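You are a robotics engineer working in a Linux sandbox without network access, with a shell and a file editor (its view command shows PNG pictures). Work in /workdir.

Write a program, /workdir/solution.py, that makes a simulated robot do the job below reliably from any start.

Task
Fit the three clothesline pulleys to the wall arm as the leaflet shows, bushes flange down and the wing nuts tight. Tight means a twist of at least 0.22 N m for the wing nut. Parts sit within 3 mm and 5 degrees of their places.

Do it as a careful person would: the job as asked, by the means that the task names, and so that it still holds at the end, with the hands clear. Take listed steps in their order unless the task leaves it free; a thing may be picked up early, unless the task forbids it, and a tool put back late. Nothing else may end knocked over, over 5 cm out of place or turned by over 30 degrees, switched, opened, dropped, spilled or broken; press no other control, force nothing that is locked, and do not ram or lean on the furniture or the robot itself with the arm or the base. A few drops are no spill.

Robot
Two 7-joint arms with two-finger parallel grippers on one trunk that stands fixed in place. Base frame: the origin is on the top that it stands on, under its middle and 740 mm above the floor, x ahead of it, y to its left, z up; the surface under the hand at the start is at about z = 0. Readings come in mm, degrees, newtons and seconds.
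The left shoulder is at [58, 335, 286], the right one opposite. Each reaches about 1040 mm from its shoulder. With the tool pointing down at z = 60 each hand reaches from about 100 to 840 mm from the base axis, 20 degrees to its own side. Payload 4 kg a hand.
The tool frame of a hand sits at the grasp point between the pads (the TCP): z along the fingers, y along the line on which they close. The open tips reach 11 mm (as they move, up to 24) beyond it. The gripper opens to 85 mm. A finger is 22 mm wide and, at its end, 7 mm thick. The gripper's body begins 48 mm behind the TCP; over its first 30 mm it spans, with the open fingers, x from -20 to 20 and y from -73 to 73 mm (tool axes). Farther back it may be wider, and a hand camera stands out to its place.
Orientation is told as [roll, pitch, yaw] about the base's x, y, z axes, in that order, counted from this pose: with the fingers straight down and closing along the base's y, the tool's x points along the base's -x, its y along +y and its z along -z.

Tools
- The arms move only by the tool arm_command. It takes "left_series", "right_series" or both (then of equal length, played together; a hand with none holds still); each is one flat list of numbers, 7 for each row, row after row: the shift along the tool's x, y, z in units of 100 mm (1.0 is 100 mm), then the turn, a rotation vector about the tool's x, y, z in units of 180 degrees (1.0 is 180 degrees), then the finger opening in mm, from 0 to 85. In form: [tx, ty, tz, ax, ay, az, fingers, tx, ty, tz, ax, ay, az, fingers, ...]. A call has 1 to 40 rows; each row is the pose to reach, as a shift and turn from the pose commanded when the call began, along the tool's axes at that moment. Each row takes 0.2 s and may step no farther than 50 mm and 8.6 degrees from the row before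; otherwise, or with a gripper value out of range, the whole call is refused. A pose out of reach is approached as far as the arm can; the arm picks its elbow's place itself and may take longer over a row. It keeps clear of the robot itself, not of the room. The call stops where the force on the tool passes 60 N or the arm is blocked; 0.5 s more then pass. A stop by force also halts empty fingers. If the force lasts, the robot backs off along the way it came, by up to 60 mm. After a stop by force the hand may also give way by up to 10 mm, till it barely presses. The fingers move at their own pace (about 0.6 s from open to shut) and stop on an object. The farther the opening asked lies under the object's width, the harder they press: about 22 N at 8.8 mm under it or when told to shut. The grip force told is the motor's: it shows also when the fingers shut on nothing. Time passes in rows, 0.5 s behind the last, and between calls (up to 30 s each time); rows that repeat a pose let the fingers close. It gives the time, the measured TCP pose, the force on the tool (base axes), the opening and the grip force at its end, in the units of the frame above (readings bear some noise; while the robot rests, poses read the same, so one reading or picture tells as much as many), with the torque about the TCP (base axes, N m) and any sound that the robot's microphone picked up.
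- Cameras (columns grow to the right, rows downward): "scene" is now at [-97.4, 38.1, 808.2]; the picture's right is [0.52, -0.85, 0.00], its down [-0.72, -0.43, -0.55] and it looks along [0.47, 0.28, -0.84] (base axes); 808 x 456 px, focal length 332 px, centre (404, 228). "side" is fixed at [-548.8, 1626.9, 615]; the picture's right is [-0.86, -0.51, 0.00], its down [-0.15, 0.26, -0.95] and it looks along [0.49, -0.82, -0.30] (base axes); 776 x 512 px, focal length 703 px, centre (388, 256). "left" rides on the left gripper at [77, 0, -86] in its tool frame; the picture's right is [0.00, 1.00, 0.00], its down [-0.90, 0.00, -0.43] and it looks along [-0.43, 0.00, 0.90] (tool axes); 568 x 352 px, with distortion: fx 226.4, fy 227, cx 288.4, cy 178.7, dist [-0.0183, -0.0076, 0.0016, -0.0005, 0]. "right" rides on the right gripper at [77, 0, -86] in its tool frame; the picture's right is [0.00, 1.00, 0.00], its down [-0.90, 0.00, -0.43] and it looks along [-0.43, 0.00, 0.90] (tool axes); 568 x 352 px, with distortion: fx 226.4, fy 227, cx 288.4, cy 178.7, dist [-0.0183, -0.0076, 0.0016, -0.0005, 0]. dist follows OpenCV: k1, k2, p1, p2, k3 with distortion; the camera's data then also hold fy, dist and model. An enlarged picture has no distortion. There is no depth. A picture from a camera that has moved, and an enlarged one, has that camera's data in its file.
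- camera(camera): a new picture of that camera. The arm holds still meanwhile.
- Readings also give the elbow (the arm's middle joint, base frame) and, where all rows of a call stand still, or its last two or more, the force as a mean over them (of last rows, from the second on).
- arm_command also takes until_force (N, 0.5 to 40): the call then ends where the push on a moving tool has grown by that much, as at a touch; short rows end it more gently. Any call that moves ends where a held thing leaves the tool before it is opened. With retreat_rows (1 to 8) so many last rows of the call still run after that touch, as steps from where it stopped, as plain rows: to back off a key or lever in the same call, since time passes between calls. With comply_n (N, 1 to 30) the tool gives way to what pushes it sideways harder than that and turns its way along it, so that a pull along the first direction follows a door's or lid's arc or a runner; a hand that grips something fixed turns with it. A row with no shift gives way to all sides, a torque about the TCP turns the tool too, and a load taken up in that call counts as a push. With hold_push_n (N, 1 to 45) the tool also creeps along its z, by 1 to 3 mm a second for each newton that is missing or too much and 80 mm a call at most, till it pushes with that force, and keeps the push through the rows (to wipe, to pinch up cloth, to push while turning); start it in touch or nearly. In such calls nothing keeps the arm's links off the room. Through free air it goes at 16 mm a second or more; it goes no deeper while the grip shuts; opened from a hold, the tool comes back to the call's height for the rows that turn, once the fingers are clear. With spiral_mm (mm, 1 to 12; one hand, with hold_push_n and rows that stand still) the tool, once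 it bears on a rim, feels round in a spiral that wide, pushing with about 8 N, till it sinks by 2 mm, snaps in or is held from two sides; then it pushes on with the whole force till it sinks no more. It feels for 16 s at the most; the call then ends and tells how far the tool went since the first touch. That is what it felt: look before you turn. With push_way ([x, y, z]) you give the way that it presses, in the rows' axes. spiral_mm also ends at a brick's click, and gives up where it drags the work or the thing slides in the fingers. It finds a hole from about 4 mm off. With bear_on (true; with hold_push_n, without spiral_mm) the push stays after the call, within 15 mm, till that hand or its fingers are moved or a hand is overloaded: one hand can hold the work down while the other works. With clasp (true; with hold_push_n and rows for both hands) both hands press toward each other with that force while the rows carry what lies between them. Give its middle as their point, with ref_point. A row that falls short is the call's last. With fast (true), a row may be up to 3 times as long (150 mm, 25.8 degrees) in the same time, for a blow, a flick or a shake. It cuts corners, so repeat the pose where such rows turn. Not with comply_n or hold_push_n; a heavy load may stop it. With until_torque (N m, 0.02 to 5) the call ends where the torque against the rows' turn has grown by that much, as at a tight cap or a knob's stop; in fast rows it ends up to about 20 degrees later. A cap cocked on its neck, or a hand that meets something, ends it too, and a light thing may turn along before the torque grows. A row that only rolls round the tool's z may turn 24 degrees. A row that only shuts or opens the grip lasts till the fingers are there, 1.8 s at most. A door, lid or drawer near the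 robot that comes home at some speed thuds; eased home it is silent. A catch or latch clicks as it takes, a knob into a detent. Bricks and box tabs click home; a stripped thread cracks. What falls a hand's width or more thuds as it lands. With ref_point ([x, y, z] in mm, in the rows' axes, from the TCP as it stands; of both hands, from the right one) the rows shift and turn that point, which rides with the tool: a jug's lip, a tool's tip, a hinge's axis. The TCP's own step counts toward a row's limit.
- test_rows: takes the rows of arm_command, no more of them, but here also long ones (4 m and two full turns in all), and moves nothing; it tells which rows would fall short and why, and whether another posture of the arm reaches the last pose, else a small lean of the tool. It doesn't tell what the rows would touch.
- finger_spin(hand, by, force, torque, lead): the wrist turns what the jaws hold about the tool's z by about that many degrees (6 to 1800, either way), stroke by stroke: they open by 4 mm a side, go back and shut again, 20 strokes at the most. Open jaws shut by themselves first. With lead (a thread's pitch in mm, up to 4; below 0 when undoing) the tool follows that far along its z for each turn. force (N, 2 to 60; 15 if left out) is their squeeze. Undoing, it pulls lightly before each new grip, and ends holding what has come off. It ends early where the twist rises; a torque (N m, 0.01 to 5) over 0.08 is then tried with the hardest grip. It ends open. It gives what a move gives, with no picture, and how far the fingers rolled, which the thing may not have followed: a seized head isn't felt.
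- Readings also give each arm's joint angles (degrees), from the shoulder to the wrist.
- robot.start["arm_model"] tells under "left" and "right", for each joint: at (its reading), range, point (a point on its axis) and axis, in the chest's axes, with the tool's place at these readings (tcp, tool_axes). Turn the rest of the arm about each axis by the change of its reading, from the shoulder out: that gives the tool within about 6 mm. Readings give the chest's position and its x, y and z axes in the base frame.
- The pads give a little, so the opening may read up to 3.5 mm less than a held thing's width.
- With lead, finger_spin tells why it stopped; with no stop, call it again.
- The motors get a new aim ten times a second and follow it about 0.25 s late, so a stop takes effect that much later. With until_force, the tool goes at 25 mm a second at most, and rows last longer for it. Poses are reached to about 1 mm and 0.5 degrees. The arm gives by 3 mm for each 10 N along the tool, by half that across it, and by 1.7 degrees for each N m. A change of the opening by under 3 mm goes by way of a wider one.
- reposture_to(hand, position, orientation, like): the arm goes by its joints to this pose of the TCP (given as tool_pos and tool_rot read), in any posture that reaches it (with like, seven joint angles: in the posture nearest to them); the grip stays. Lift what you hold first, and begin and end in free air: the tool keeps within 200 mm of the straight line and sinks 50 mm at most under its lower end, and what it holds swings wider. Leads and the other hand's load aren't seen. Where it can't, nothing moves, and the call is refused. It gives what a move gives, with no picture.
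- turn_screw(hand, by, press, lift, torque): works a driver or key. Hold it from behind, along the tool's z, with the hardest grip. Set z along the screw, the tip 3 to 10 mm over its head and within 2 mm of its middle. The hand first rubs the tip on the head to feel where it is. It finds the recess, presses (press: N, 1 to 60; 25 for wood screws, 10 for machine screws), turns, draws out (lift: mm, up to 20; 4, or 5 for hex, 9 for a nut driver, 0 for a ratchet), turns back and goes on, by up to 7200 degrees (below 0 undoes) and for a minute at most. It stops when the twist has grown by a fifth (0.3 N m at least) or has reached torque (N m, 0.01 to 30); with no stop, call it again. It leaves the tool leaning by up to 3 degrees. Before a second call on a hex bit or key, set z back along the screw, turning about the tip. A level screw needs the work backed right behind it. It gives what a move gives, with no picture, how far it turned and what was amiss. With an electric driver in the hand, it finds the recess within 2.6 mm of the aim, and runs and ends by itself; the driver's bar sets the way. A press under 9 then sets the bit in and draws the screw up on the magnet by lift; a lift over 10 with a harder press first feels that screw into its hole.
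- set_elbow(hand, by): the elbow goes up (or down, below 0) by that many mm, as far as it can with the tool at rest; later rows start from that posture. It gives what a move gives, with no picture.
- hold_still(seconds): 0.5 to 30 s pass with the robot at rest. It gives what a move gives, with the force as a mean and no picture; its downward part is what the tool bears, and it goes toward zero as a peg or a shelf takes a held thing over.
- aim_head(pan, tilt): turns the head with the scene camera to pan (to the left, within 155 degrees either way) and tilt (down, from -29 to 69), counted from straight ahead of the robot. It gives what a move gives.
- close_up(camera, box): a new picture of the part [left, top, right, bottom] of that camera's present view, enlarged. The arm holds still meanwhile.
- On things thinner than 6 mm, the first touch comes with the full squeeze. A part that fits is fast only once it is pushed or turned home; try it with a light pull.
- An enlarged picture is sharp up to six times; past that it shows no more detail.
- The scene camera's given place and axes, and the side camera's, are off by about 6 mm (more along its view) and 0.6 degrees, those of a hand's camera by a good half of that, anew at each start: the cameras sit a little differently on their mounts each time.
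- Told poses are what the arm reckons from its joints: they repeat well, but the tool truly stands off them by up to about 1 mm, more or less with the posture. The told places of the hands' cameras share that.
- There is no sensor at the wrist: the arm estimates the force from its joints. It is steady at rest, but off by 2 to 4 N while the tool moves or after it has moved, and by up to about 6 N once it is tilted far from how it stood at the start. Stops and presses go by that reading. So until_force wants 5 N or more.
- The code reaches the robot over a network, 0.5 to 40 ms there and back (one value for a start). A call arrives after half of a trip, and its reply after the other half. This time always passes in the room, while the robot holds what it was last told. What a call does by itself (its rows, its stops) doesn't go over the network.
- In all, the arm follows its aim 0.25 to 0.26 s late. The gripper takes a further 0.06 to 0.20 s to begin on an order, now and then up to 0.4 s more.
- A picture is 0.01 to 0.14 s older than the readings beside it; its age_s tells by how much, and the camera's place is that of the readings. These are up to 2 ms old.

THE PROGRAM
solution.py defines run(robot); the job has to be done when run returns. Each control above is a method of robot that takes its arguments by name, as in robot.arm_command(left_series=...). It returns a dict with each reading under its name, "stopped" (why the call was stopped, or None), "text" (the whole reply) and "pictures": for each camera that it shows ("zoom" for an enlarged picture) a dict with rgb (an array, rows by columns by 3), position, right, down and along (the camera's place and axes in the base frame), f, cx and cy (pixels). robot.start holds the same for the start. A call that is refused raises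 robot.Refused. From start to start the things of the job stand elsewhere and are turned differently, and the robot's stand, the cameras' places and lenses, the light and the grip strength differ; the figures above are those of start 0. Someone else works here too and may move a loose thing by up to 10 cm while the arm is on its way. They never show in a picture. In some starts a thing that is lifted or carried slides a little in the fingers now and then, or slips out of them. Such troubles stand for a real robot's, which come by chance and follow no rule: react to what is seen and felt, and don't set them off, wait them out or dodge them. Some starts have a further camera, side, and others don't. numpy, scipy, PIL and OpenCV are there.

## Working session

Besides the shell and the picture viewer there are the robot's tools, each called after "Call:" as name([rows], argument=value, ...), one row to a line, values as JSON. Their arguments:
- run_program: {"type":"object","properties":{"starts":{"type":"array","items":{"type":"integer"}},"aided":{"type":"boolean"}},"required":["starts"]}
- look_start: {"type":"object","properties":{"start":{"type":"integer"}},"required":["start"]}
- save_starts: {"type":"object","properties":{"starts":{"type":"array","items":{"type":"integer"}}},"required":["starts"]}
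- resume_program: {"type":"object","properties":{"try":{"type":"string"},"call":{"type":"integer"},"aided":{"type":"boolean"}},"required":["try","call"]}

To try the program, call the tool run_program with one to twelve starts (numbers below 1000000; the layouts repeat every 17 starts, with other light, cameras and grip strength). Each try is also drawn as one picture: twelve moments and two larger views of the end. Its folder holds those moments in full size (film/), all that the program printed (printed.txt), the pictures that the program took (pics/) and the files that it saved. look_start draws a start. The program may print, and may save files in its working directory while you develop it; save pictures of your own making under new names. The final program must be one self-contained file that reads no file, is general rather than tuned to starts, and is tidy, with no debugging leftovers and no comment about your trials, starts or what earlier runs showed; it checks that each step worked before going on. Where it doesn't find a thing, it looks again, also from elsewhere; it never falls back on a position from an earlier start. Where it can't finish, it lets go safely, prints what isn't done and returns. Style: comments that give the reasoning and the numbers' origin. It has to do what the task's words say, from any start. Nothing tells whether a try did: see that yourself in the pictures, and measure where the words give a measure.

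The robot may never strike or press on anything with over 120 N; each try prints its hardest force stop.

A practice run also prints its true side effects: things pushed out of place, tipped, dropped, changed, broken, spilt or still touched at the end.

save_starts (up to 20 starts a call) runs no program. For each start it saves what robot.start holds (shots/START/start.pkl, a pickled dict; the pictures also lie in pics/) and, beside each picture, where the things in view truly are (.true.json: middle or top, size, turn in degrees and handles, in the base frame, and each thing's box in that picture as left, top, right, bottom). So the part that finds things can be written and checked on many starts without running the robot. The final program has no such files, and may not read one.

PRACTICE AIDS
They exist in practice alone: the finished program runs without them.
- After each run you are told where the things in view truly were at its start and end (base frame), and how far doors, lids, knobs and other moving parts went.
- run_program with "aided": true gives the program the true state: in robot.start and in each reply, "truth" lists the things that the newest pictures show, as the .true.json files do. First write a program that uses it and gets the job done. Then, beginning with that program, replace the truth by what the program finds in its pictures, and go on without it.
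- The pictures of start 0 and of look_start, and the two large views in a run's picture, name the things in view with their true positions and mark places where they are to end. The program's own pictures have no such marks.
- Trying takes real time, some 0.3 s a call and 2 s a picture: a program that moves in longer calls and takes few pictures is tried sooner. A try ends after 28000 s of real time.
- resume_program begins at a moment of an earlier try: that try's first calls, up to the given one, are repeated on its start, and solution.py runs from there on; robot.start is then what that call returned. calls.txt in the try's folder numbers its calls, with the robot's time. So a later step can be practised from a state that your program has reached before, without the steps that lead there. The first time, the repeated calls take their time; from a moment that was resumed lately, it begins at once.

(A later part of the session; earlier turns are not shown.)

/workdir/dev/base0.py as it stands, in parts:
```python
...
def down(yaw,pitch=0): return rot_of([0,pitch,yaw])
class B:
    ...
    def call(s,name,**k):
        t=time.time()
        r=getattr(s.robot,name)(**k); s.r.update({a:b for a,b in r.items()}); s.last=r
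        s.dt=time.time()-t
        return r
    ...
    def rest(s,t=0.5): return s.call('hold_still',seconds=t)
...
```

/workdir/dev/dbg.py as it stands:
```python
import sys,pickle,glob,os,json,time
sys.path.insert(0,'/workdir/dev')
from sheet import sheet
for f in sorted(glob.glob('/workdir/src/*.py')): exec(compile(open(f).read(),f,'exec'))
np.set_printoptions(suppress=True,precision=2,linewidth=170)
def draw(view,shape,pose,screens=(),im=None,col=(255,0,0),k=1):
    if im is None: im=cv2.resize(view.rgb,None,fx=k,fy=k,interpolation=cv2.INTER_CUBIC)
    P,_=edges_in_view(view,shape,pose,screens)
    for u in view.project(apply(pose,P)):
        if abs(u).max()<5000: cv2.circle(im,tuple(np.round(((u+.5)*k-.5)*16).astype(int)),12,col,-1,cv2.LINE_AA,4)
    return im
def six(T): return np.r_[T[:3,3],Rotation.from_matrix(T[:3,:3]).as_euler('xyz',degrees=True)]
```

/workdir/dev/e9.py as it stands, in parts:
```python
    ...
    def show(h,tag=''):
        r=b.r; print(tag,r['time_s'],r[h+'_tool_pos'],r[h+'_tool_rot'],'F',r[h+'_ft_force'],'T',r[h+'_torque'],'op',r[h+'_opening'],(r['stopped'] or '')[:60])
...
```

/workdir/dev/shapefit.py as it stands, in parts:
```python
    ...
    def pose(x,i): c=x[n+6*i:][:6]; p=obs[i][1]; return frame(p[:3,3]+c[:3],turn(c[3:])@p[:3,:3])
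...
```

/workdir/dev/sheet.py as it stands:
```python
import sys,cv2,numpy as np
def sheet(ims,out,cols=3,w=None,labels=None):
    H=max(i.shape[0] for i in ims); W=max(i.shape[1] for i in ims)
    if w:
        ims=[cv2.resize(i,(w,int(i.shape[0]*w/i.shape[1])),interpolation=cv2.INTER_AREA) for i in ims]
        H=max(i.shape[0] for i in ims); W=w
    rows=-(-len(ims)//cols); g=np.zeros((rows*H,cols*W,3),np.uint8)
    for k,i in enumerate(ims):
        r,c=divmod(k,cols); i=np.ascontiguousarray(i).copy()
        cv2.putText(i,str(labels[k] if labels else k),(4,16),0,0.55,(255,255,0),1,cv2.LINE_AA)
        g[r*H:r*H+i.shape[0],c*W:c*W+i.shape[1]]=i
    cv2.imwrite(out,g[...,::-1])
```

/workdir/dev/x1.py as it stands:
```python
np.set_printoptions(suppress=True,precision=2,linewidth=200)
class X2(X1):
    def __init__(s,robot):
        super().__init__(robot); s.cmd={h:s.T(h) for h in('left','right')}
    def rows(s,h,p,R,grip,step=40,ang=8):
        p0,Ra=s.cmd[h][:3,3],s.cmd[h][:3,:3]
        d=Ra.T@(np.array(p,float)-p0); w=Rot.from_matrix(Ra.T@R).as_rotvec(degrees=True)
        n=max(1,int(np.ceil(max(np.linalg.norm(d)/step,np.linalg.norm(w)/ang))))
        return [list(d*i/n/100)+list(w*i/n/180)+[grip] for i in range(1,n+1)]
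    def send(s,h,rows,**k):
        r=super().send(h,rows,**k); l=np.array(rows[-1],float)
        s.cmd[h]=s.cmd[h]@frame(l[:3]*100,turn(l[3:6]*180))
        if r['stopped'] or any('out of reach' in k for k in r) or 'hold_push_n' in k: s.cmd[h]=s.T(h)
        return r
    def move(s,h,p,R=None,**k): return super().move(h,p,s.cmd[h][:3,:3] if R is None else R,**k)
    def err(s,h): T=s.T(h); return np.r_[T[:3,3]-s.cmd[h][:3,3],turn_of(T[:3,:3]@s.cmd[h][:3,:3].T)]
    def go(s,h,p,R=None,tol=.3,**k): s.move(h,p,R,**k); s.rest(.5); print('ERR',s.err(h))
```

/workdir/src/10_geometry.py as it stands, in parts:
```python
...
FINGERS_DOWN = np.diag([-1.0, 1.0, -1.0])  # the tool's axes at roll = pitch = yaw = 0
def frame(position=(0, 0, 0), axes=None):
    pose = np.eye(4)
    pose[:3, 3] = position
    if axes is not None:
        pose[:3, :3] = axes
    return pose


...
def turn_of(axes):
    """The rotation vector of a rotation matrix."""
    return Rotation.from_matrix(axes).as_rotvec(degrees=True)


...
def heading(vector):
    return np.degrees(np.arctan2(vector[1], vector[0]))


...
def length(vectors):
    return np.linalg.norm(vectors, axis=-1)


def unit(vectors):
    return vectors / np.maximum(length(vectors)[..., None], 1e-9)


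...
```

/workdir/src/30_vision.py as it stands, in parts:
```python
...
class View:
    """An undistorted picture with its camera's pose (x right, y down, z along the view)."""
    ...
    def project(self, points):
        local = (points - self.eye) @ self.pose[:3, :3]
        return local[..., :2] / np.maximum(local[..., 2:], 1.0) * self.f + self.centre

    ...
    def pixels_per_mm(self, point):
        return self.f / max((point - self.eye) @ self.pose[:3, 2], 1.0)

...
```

```bash
cd /workdir; cat > src/40_body.py <<'E'
# ---------------------------------------------------------------------------
# The robot's body: joint angles for a pose, and the room that an arm takes up.
# ---------------------------------------------------------------------------

# From robot.start["arm_model"], without the joints' sideways offsets of about 10 mm. That is
# close enough to judge reach and clearance; the robot itself finds the exact angles.
SHOULDERS = {"left": np.array([60.0, 330.0, 286.0]), "right": np.array([60.0, -330.0, 286.0])}
UPPER_ARM, FOREARM, WRIST_TO_TCP = 420.8, 314.3, 309.5
JOINT_SENSE = {"left": np.array([-1, 1, 1, 1, 1, 1, 1]), "right": np.array([1, 1, -1, 1, -1, 1, -1])}
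# Well inside the joints' ranges, so that the small moves at a pose meet no limit.
JOINTS_LOW = np.array([-160, -100, -150, 24, -150, 12, -145])
JOINTS_HIGH = np.array([160, 100, 150, 139, 150, 110, 145])
PAD_HALF_WIDTH = 11.0


def frames(positions, axes):
    poses = np.tile(np.eye(4), (len(positions), 1, 1))
    poses[:, :3, 3], poses[:, :3, :3] = positions, axes
    return poses


def swing(about_z, about_y):
    return Rotation.from_euler("ZY", np.c_[about_z, about_y], degrees=True).as_matrix()


def bearings(vectors):
    """The two angles of the swing that turns z onto each unit vector."""
    return heading(vectors.T), np.degrees(np.arccos(np.clip(vectors[:, 2], -1, 1)))


def arm_at(hand, joints):
    """The elbow's places and the tool's poses for rows of joint angles."""
    angle = (joints * JOINT_SENSE[hand]).T
    upper = swing(angle[0], angle[1])
    fore = upper @ swing(angle[2], angle[3])
    tool = fore @ swing(angle[4], angle[5]) @ swing(angle[6], 0 * angle[6])
    elbows = SHOULDERS[hand] + UPPER_ARM * upper[:, :, 2]
    return elbows, frames(elbows + FOREARM * fore[:, :, 2] + WRIST_TO_TCP * tool[:, :, 2], tool)


def joints_for(hand, poses, swivel=0.0):
    """Joint angles for each tool pose, with the elbow swung by swivel from straight up."""
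    reach = poses[:, :3, 3] - WRIST_TO_TCP * poses[:, :3, 2] - SHOULDERS[hand]
    distance, way = length(reach)[:, None], unit(reach)
    along = np.clip((UPPER_ARM ** 2 - FOREARM ** 2 + distance ** 2) / (2 * distance), -UPPER_ARM, UPPER_ARM)
    up = unit(Z - way * way[:, 2:])
    aside = np.cos(np.radians(swivel)) * up + np.sin(np.radians(swivel)) * np.cross(way, up)
    elbows = way * along + aside * np.sqrt(UPPER_ARM ** 2 - along ** 2)
    angles, axes = [], np.eye(3)[None]
    for link in (unit(elbows), unit(reach - elbows), poses[:, :3, 2]):
        angles += bearings((link[:, None] @ axes)[:, 0])
        axes = axes @ swing(*angles[-2:])
    angles.append(heading((poses[:, None, :3, 0] @ axes)[:, 0].T))
    return np.transpose(angles) * JOINT_SENSE[hand]


def in_range(joints):
    return np.all((joints >= JOINTS_LOW) & (joints <= JOINTS_HIGH), -1)


def tip_reach(opening):
    """How far the finger tips stand beyond the TCP: 11 mm when open, 24 when shut.

    Between these they move on the arc of their links, which are 57 mm long.
    """
    return 11 + (np.sqrt(57.15 ** 2 - (opening / 2 - 4.9) ** 2) - 43) * 13 / 14.1


def balls_along(start, end, radius):
    """Balls (x, y, z, radius) that fill a rod."""
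    count = 2 + int(length(np.subtract(end, start)) / radius)
    return np.c_[np.linspace(start, end, count), np.full(count, radius)]


def hand_balls(opening):
    """The hand in its tool frame: the told sizes, and beyond them what the cameras show."""
    tip, gap = tip_reach(opening), opening / 2
    rods = [((0, 0, -85), (0, 0, -140), 40), ((0, 0, -170), (0, 0, -WRIST_TO_TCP), 48),
            ((76, 0, -92), (45, 0, -125), 24), ((-38, 0, -88), (-38, 0, -120), 22),
            ((55, -28, -175), (55, 28, -175), 26)]
    for side in (-1, 1):
        rods += [((-7, side * (gap + 4), tip - z), (7, side * (gap + 4), tip - z), 4) for z in (4, 11)]
        rods += [((-5, side * (gap + 6), tip - z), (5, side * (gap + 6), tip - z), 7) for z in (21, 32)]
        rods += [((0, side * (gap + 12), tip - 48), (0, side * (36 + gap * 0.4), -72), 17)]
    return np.vstack([balls_along(*rod) for rod in rods])


def arm_balls(hand, elbows, poses, carried):
    """For each posture, the balls of both long links and those carried in the tool's frame."""
    share = np.linspace(0, 1, 8)[:, None]
    wrists = poses[:, :3, 3] - WRIST_TO_TCP * poses[:, :3, 2]
    links = [a[:, None] + (b - a)[:, None] * share for a, b in ((SHOULDERS[hand][None], elbows), (elbows, wrists))]
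    tool = carried[:, :3] @ poses[:, :3, :3].transpose(0, 2, 1) + poses[:, None, :3, 3]
    radii = np.r_[np.full(16, 54.0), carried[:, 3]]
    return np.dstack([np.hstack(links + [tool]), np.tile(radii, (len(poses), 1))])


def pedestal_balls(hand):
    return balls_along(SHOULDERS[hand] * (1, 1, 0), SHOULDERS[hand], 52)


# The mast rises from the origin and leans back to the head.
MAST_BALLS = np.vstack([balls_along((0, 0, 0), (0, 0, 170), 58), balls_along((0, 0, 170), (-140, 0, 780), 36),
                        [(-130, 0, 830, 110)]])
E
cat > dev/t7.py <<'E'
exec(open('/workdir/dev/dbg.py').read())
def rot_of(rpy): return Rotation.from_euler('xyz',rpy,degrees=True).as_matrix()@FINGERS_DOWN
ims=[]
for k in (0,4,9,14):
    s=pickle.load(open(f'shots/{k}/start.pkl','rb')); B=[MAST_BALLS[:-1]]
    for h in('left','right'):
        T=frame(s[h+'_tool_pos'],rot_of(s[h+'_tool_rot'])); q=np.array(s[h+'_joint angles']); e,P=arm_at(h,q[None])
        print(k,h,e[0]-s[h+'_elbow'],P[0,:3,3]-T[:3,3],turn_of(P[0,:3,:3].T@T[:3,:3]))
        jj=np.vstack([joints_for(h,T[None],sw) for sw in range(-80,81,1)]); i=abs(jj-q).sum(1).argmin(); print('   ',q,jj[i],i-80,joints_for(h,T[None])[0])
        B+=[arm_balls(h,np.array([s[h+'_elbow']]),T[None],hand_balls(85))[0],pedestal_balls(h)]
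    B=np.vstack(B)
    for cam in('scene','side'):
        if cam not in s['pictures'] or k not in (0,14): continue
        v=View(s['pictures'][cam]); im=cv2.resize(v.rgb,None,fx=1,fy=1)
        for b in B:
            if (b[:3]-v.eye)@v.pose[:3,2]>100: cv2.circle(im,tuple(v.project(b[:3]).round().astype(int)),int(round(b[3]*v.pixels_per_mm(b[:3]))),(255,0,0),1)
        ims.append(im)
sheet(ims,'tmp/a.png',2); print(len(hand_balls(85)))
E
python3 dev/t7.py
```

```text
0 left [ 8.37 -6.56 -3.06] [11.98 -2.02 -6.49] [ -0.11  -0.03 179.93]
    [-26.5  34.2 -69.7  81.4  32.   85.9 138.1] [-28.05  32.36 -70.38  82.78  30.43  85.79 -41.6 ] -39 [ 13.21  19.12  -0.    82.78   0.02  78.01 -13.32]
0 right [ 6.19  6.9  -2.21] [ 9.55  0.99 -5.27] [  0.06  -0.   179.97]
    [-15.   32.3 -51.2  85.1  25.6  74.8 141.4] [-15.85  30.81 -51.76  86.43  24.7   74.68 -38.51] 28 [ 16.28  23.5   -0.    86.43   0.03  69.98 -16.3 ]
4 left [-6.25 -5.68  0.81] [-10.5   -0.29   2.18] [  -0.04   -0.04 -179.96]
    [  18.2   11.8   50.5   92.1   -9.2   80.6 -146.9] [ 16.85  13.38  49.54  90.86 -10.31  80.66  33.53] 14 [-22.21   9.64   0.    90.86  -0.06  79.63  22.12]
4 right [-4.13  3.65 -0.35] [ 0.66 -0.82 -0.29] [  0.06   0.05 179.99]
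    [ 51.1  28.2  -0.3  79.    0.1  72.8 128.6] [ 51.43  28.22   0.    78.91  -0.    72.87 -51.43] 0 [ 51.43  28.22   0.    78.91  -0.    72.87 -51.43]
9 left [-8.84 -4.17  2.85] [-11.48   1.22   5.53] [   0.11    0.11 -179.98]
    [  33.9   28.8   62.4   89.6  -26.    77.3 -148.7] [ 32.36  30.35  60.92  88.1  -26.86  77.34  31.11] 32 [-5.78 20.36 -0.   88.1   0.09 71.43  5.75]
9 right [-0.83  5.92 -0.26] [ 3.24  0.63 -0.57] [   0.01    0.   -179.91]
    [ 25.9  11.3 -15.4  84.4   3.   84.7 138.7] [ 26.12  10.88 -15.27  84.8    2.86  84.7  -41.49] 4 [ 38.32  10.58   0.    84.8   -0.    84.62 -38.42]
14 left [ 4.43 -5.86 -0.5 ] [ 8.05 -0.02 -1.93] [   0.15   -0.1  -179.99]
    [-10.   16.  -38.5  99.9  10.7  67.7 148.5] [-11.08  15.02 -39.71 100.86  10.21  67.75 -31.55] -12 [ 20.33  12.27  -0.   100.86  -0.1   66.83 -20.29]
14 right [ 4.77  6.55 -1.61] [ 9.28  1.28 -2.33] [   0.14   -0.08 -179.98]
    [ -8.5  19.2 -44.8  89.9  13.8  76.5 142.1] [ -8.78  17.77 -44.64  91.07  12.75  76.42 -37.51] 16 [ 24.26  13.96   0.    91.07  -0.    74.98 -24.26]
57
```

```bash
cd /workdir; python3 - <<'E'
s=open('src/40_body.py').read()
s=s.replace("swing(angle[6], 0 * angle[6])","swing(angle[6] + 180, 0 * angle[6])")
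s=s.replace("angles.append(heading((poses[:, None, :3, 0] @ axes)[:, 0].T))","angles.append(heading(-(poses[:, None, :3, 0] @ axes)[:, 0].T))")
open('src/40_body.py','w').write(s)
E
python3 dev/t7.py | head -4
```

```text
0 left [ 8.37 -6.56 -3.06] [11.98 -2.02 -6.49] [-0.02  0.07 -0.07]
    [-26.5  34.2 -69.7  81.4  32.   85.9 138.1] [-28.05  32.36 -70.38  82.78  30.43  85.79 138.4 ] -39 [ 13.21  19.12  -0.    82.78   0.02  78.01 166.68]
0 right [ 6.19  6.9  -2.21] [ 9.55  0.99 -5.27] [-0.   -0.04 -0.03]
    [-15.   32.3 -51.2  85.1  25.6  74.8 141.4] [-15.85  30.81 -51.76  86.43  24.7   74.68 141.49] 28 [ 16.28  23.5   -0.    86.43   0.03  69.98 163.7 ]
```

View /workdir/tmp/a.png

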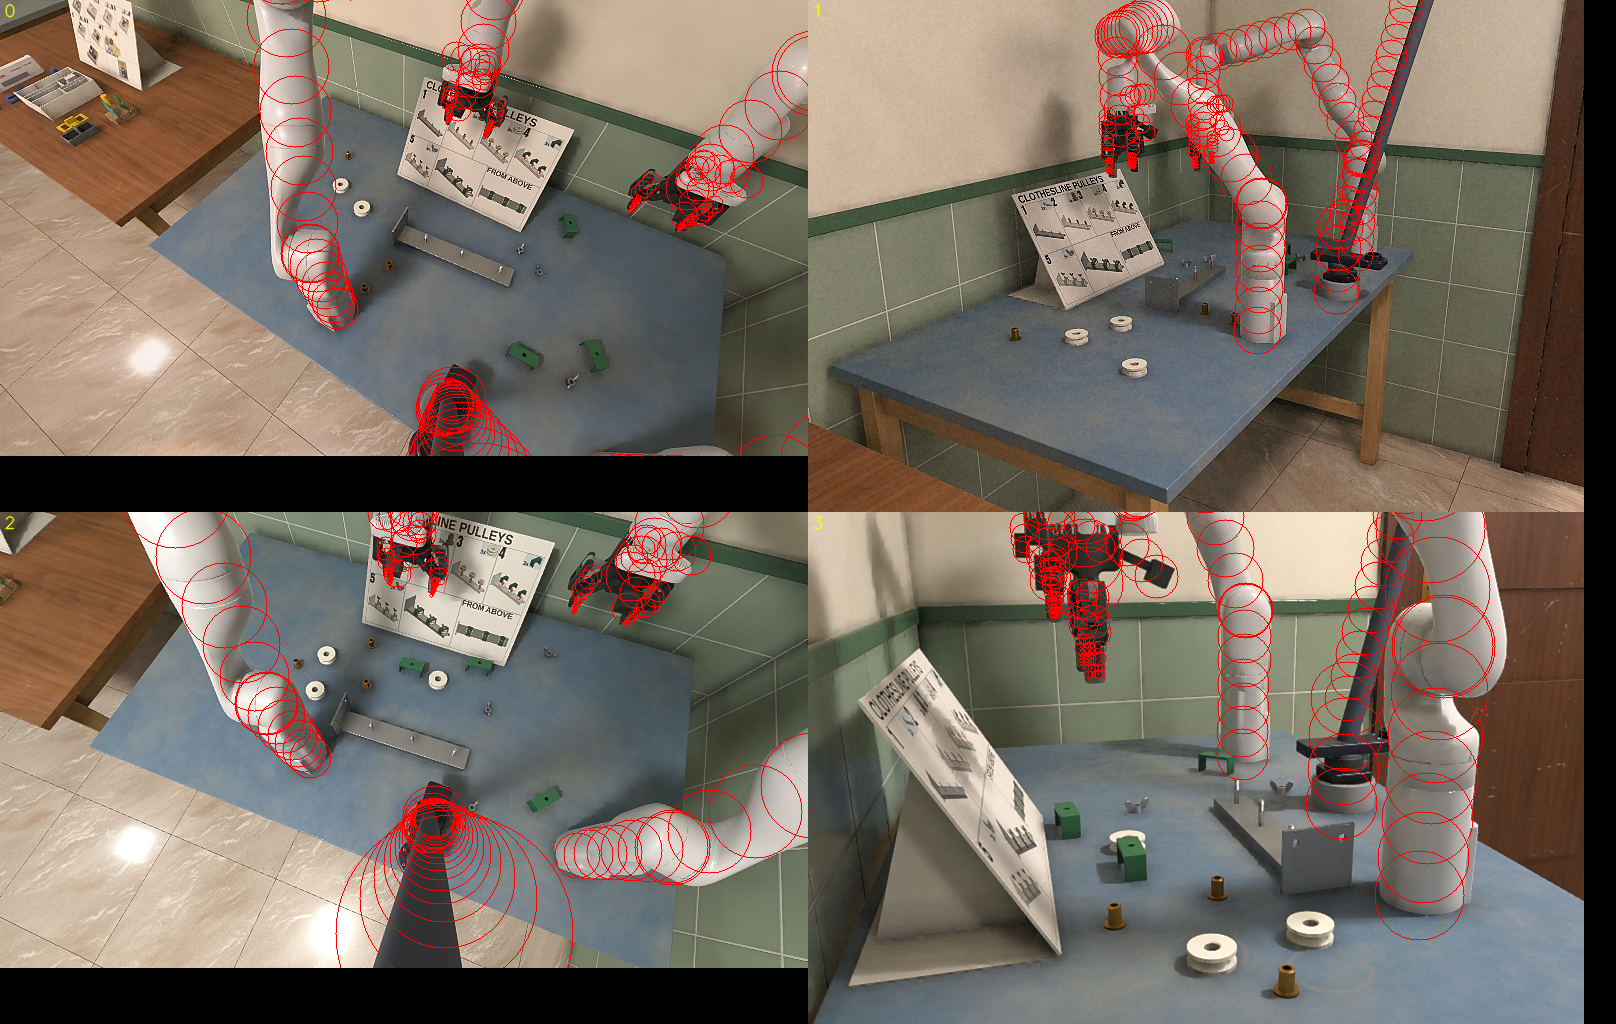

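```bash
cd /workdir; cat > dev/t8.py <<'E'
exec(open('/workdir/dev/dbg.py').read())
def hit(k,cam,px,ax=1,val=0):
    s=pickle.load(open(f'shots/{k}/start.pkl','rb')); v=View(s['pictures'][cam]); r=v.pose[:3,:3]@np.r_[(np.array(px)-v.centre)/v.f,1]; return v.eye+r*(val-v.eye[ax])/r[ax]
for px in[(537,250),(617,0),(504,258),(578,263),(530,290)]: print(hit(0,'side',px))
for px in[(547,218),(587,48),(490,236),(535,285)]: print(hit(14,'side',px))
for px in[(453,364),(476,368),(440,435),(462,435)]: print(hit(0,'scene',px,2,92))
for k in range(6): s=pickle.load(open(f'shots/{k}/start.pkl','rb')); print(s['pictures']['scene']['position'],s['head pan, tilt'])
E
python3 dev/t8.py
```

```text
[-17.69   0.   110.22]
[-157.31    0.    690.53]
[67.5   0.   75.77]
[-121.56    0.     93.38]
[-6.33  0.    2.57]
[-16.76   0.   118.95]
[-64.61   0.   375.82]
[78.38  0.   95.74]
[-3.04  0.    9.1 ]
[71.36 23.01 92.  ]
[ 88.63 -20.08  92.  ]
[-50.68 -11.63  92.  ]
[-29.79 -46.03  92.  ]
[-97.4  38.1 808.2] [31.3, 56.9]
[-91.2  18.9 806.1] [15.3, 58.5]
[-90.7  18.1 806.5] [14.6, 58.3]
[-102.1   10.2  795.1] [10.0, 68.2]
[-99.4  14.9 797.9] [13.8, 65.6]
[-106.6   30.2  797. ] [29.4, 66.4]
```

```bash
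cd /workdir; python3 - <<'E'
s=open('src/40_body.py').read()
a=s.index('# The mast rises')
s=s[:a]+'''# The mast stands at the origin on a round foot with a bracket, and leans back to the head.
MAST_BALLS = np.vstack([balls_along((0, 0, 0), (0, 0, 40), 56), balls_along((-100, 0, 85), (62, 0, 85), 32),
                        balls_along((-15, 0, 100), (-170, 0, 760), 28), [(-165, 0, 850, 100)]])
'''
open('src/40_body.py','w').write(s)
E
cat > dev/e10.py <<'E'
def run(robot):
    b=X2(robot); print('wall clock',time.time()%10000)
    def rp(h,p,yaw,sw=0):
        T=frame(p,down(yaw)); q=joints_for(h,T[None],sw)[0]; t=b.r['time_s']; q0=np.array(b.r[h+'_joint angles'])
        try: b.call('reposture_to',hand=h,position=[float(v) for v in p],orientation=[0,0,yaw],like=[float(v) for v in q])
        except robot.Refused as e: print('REFUSED',h,p,yaw,q,e); return
        b.cmd[h]=T; print(h,p,yaw,'took %.1f'%(b.r['time_s']-t),'dt %.1f'%b.dt,'max dq %.0f'%abs(q-q0).max(),'q-like',np.array(b.r[h+'_joint angles'])-q,'err',b.err(h),b.r['stopped'],[k for k in b.last if not k.startswith(('left_','right_','chest','head'))])
        b.rest(.5); print('    rest',b.err(h))
    rp('left',[330,480,200],170); rp('left',[200,650,150],-90); rp('left',[400,250,150],60); rp('left',[400,250,150],60,30); rp('left',[250,-100,150],180); rp('left',[250,600,300],180)
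    rp('right',[300,250,150],180); rp('right',[300,-100,150],90);  rp('right',[300,-100,150],-10)
    b.move('right',[300,-100,140]); print(b.err('right'))
    print('wall clock',time.time()%10000)
E
cat src/[1234]0*.py dev/base0.py dev/x0.py dev/x1.py dev/e10.py > solution.py
```

```text
(no output)
```

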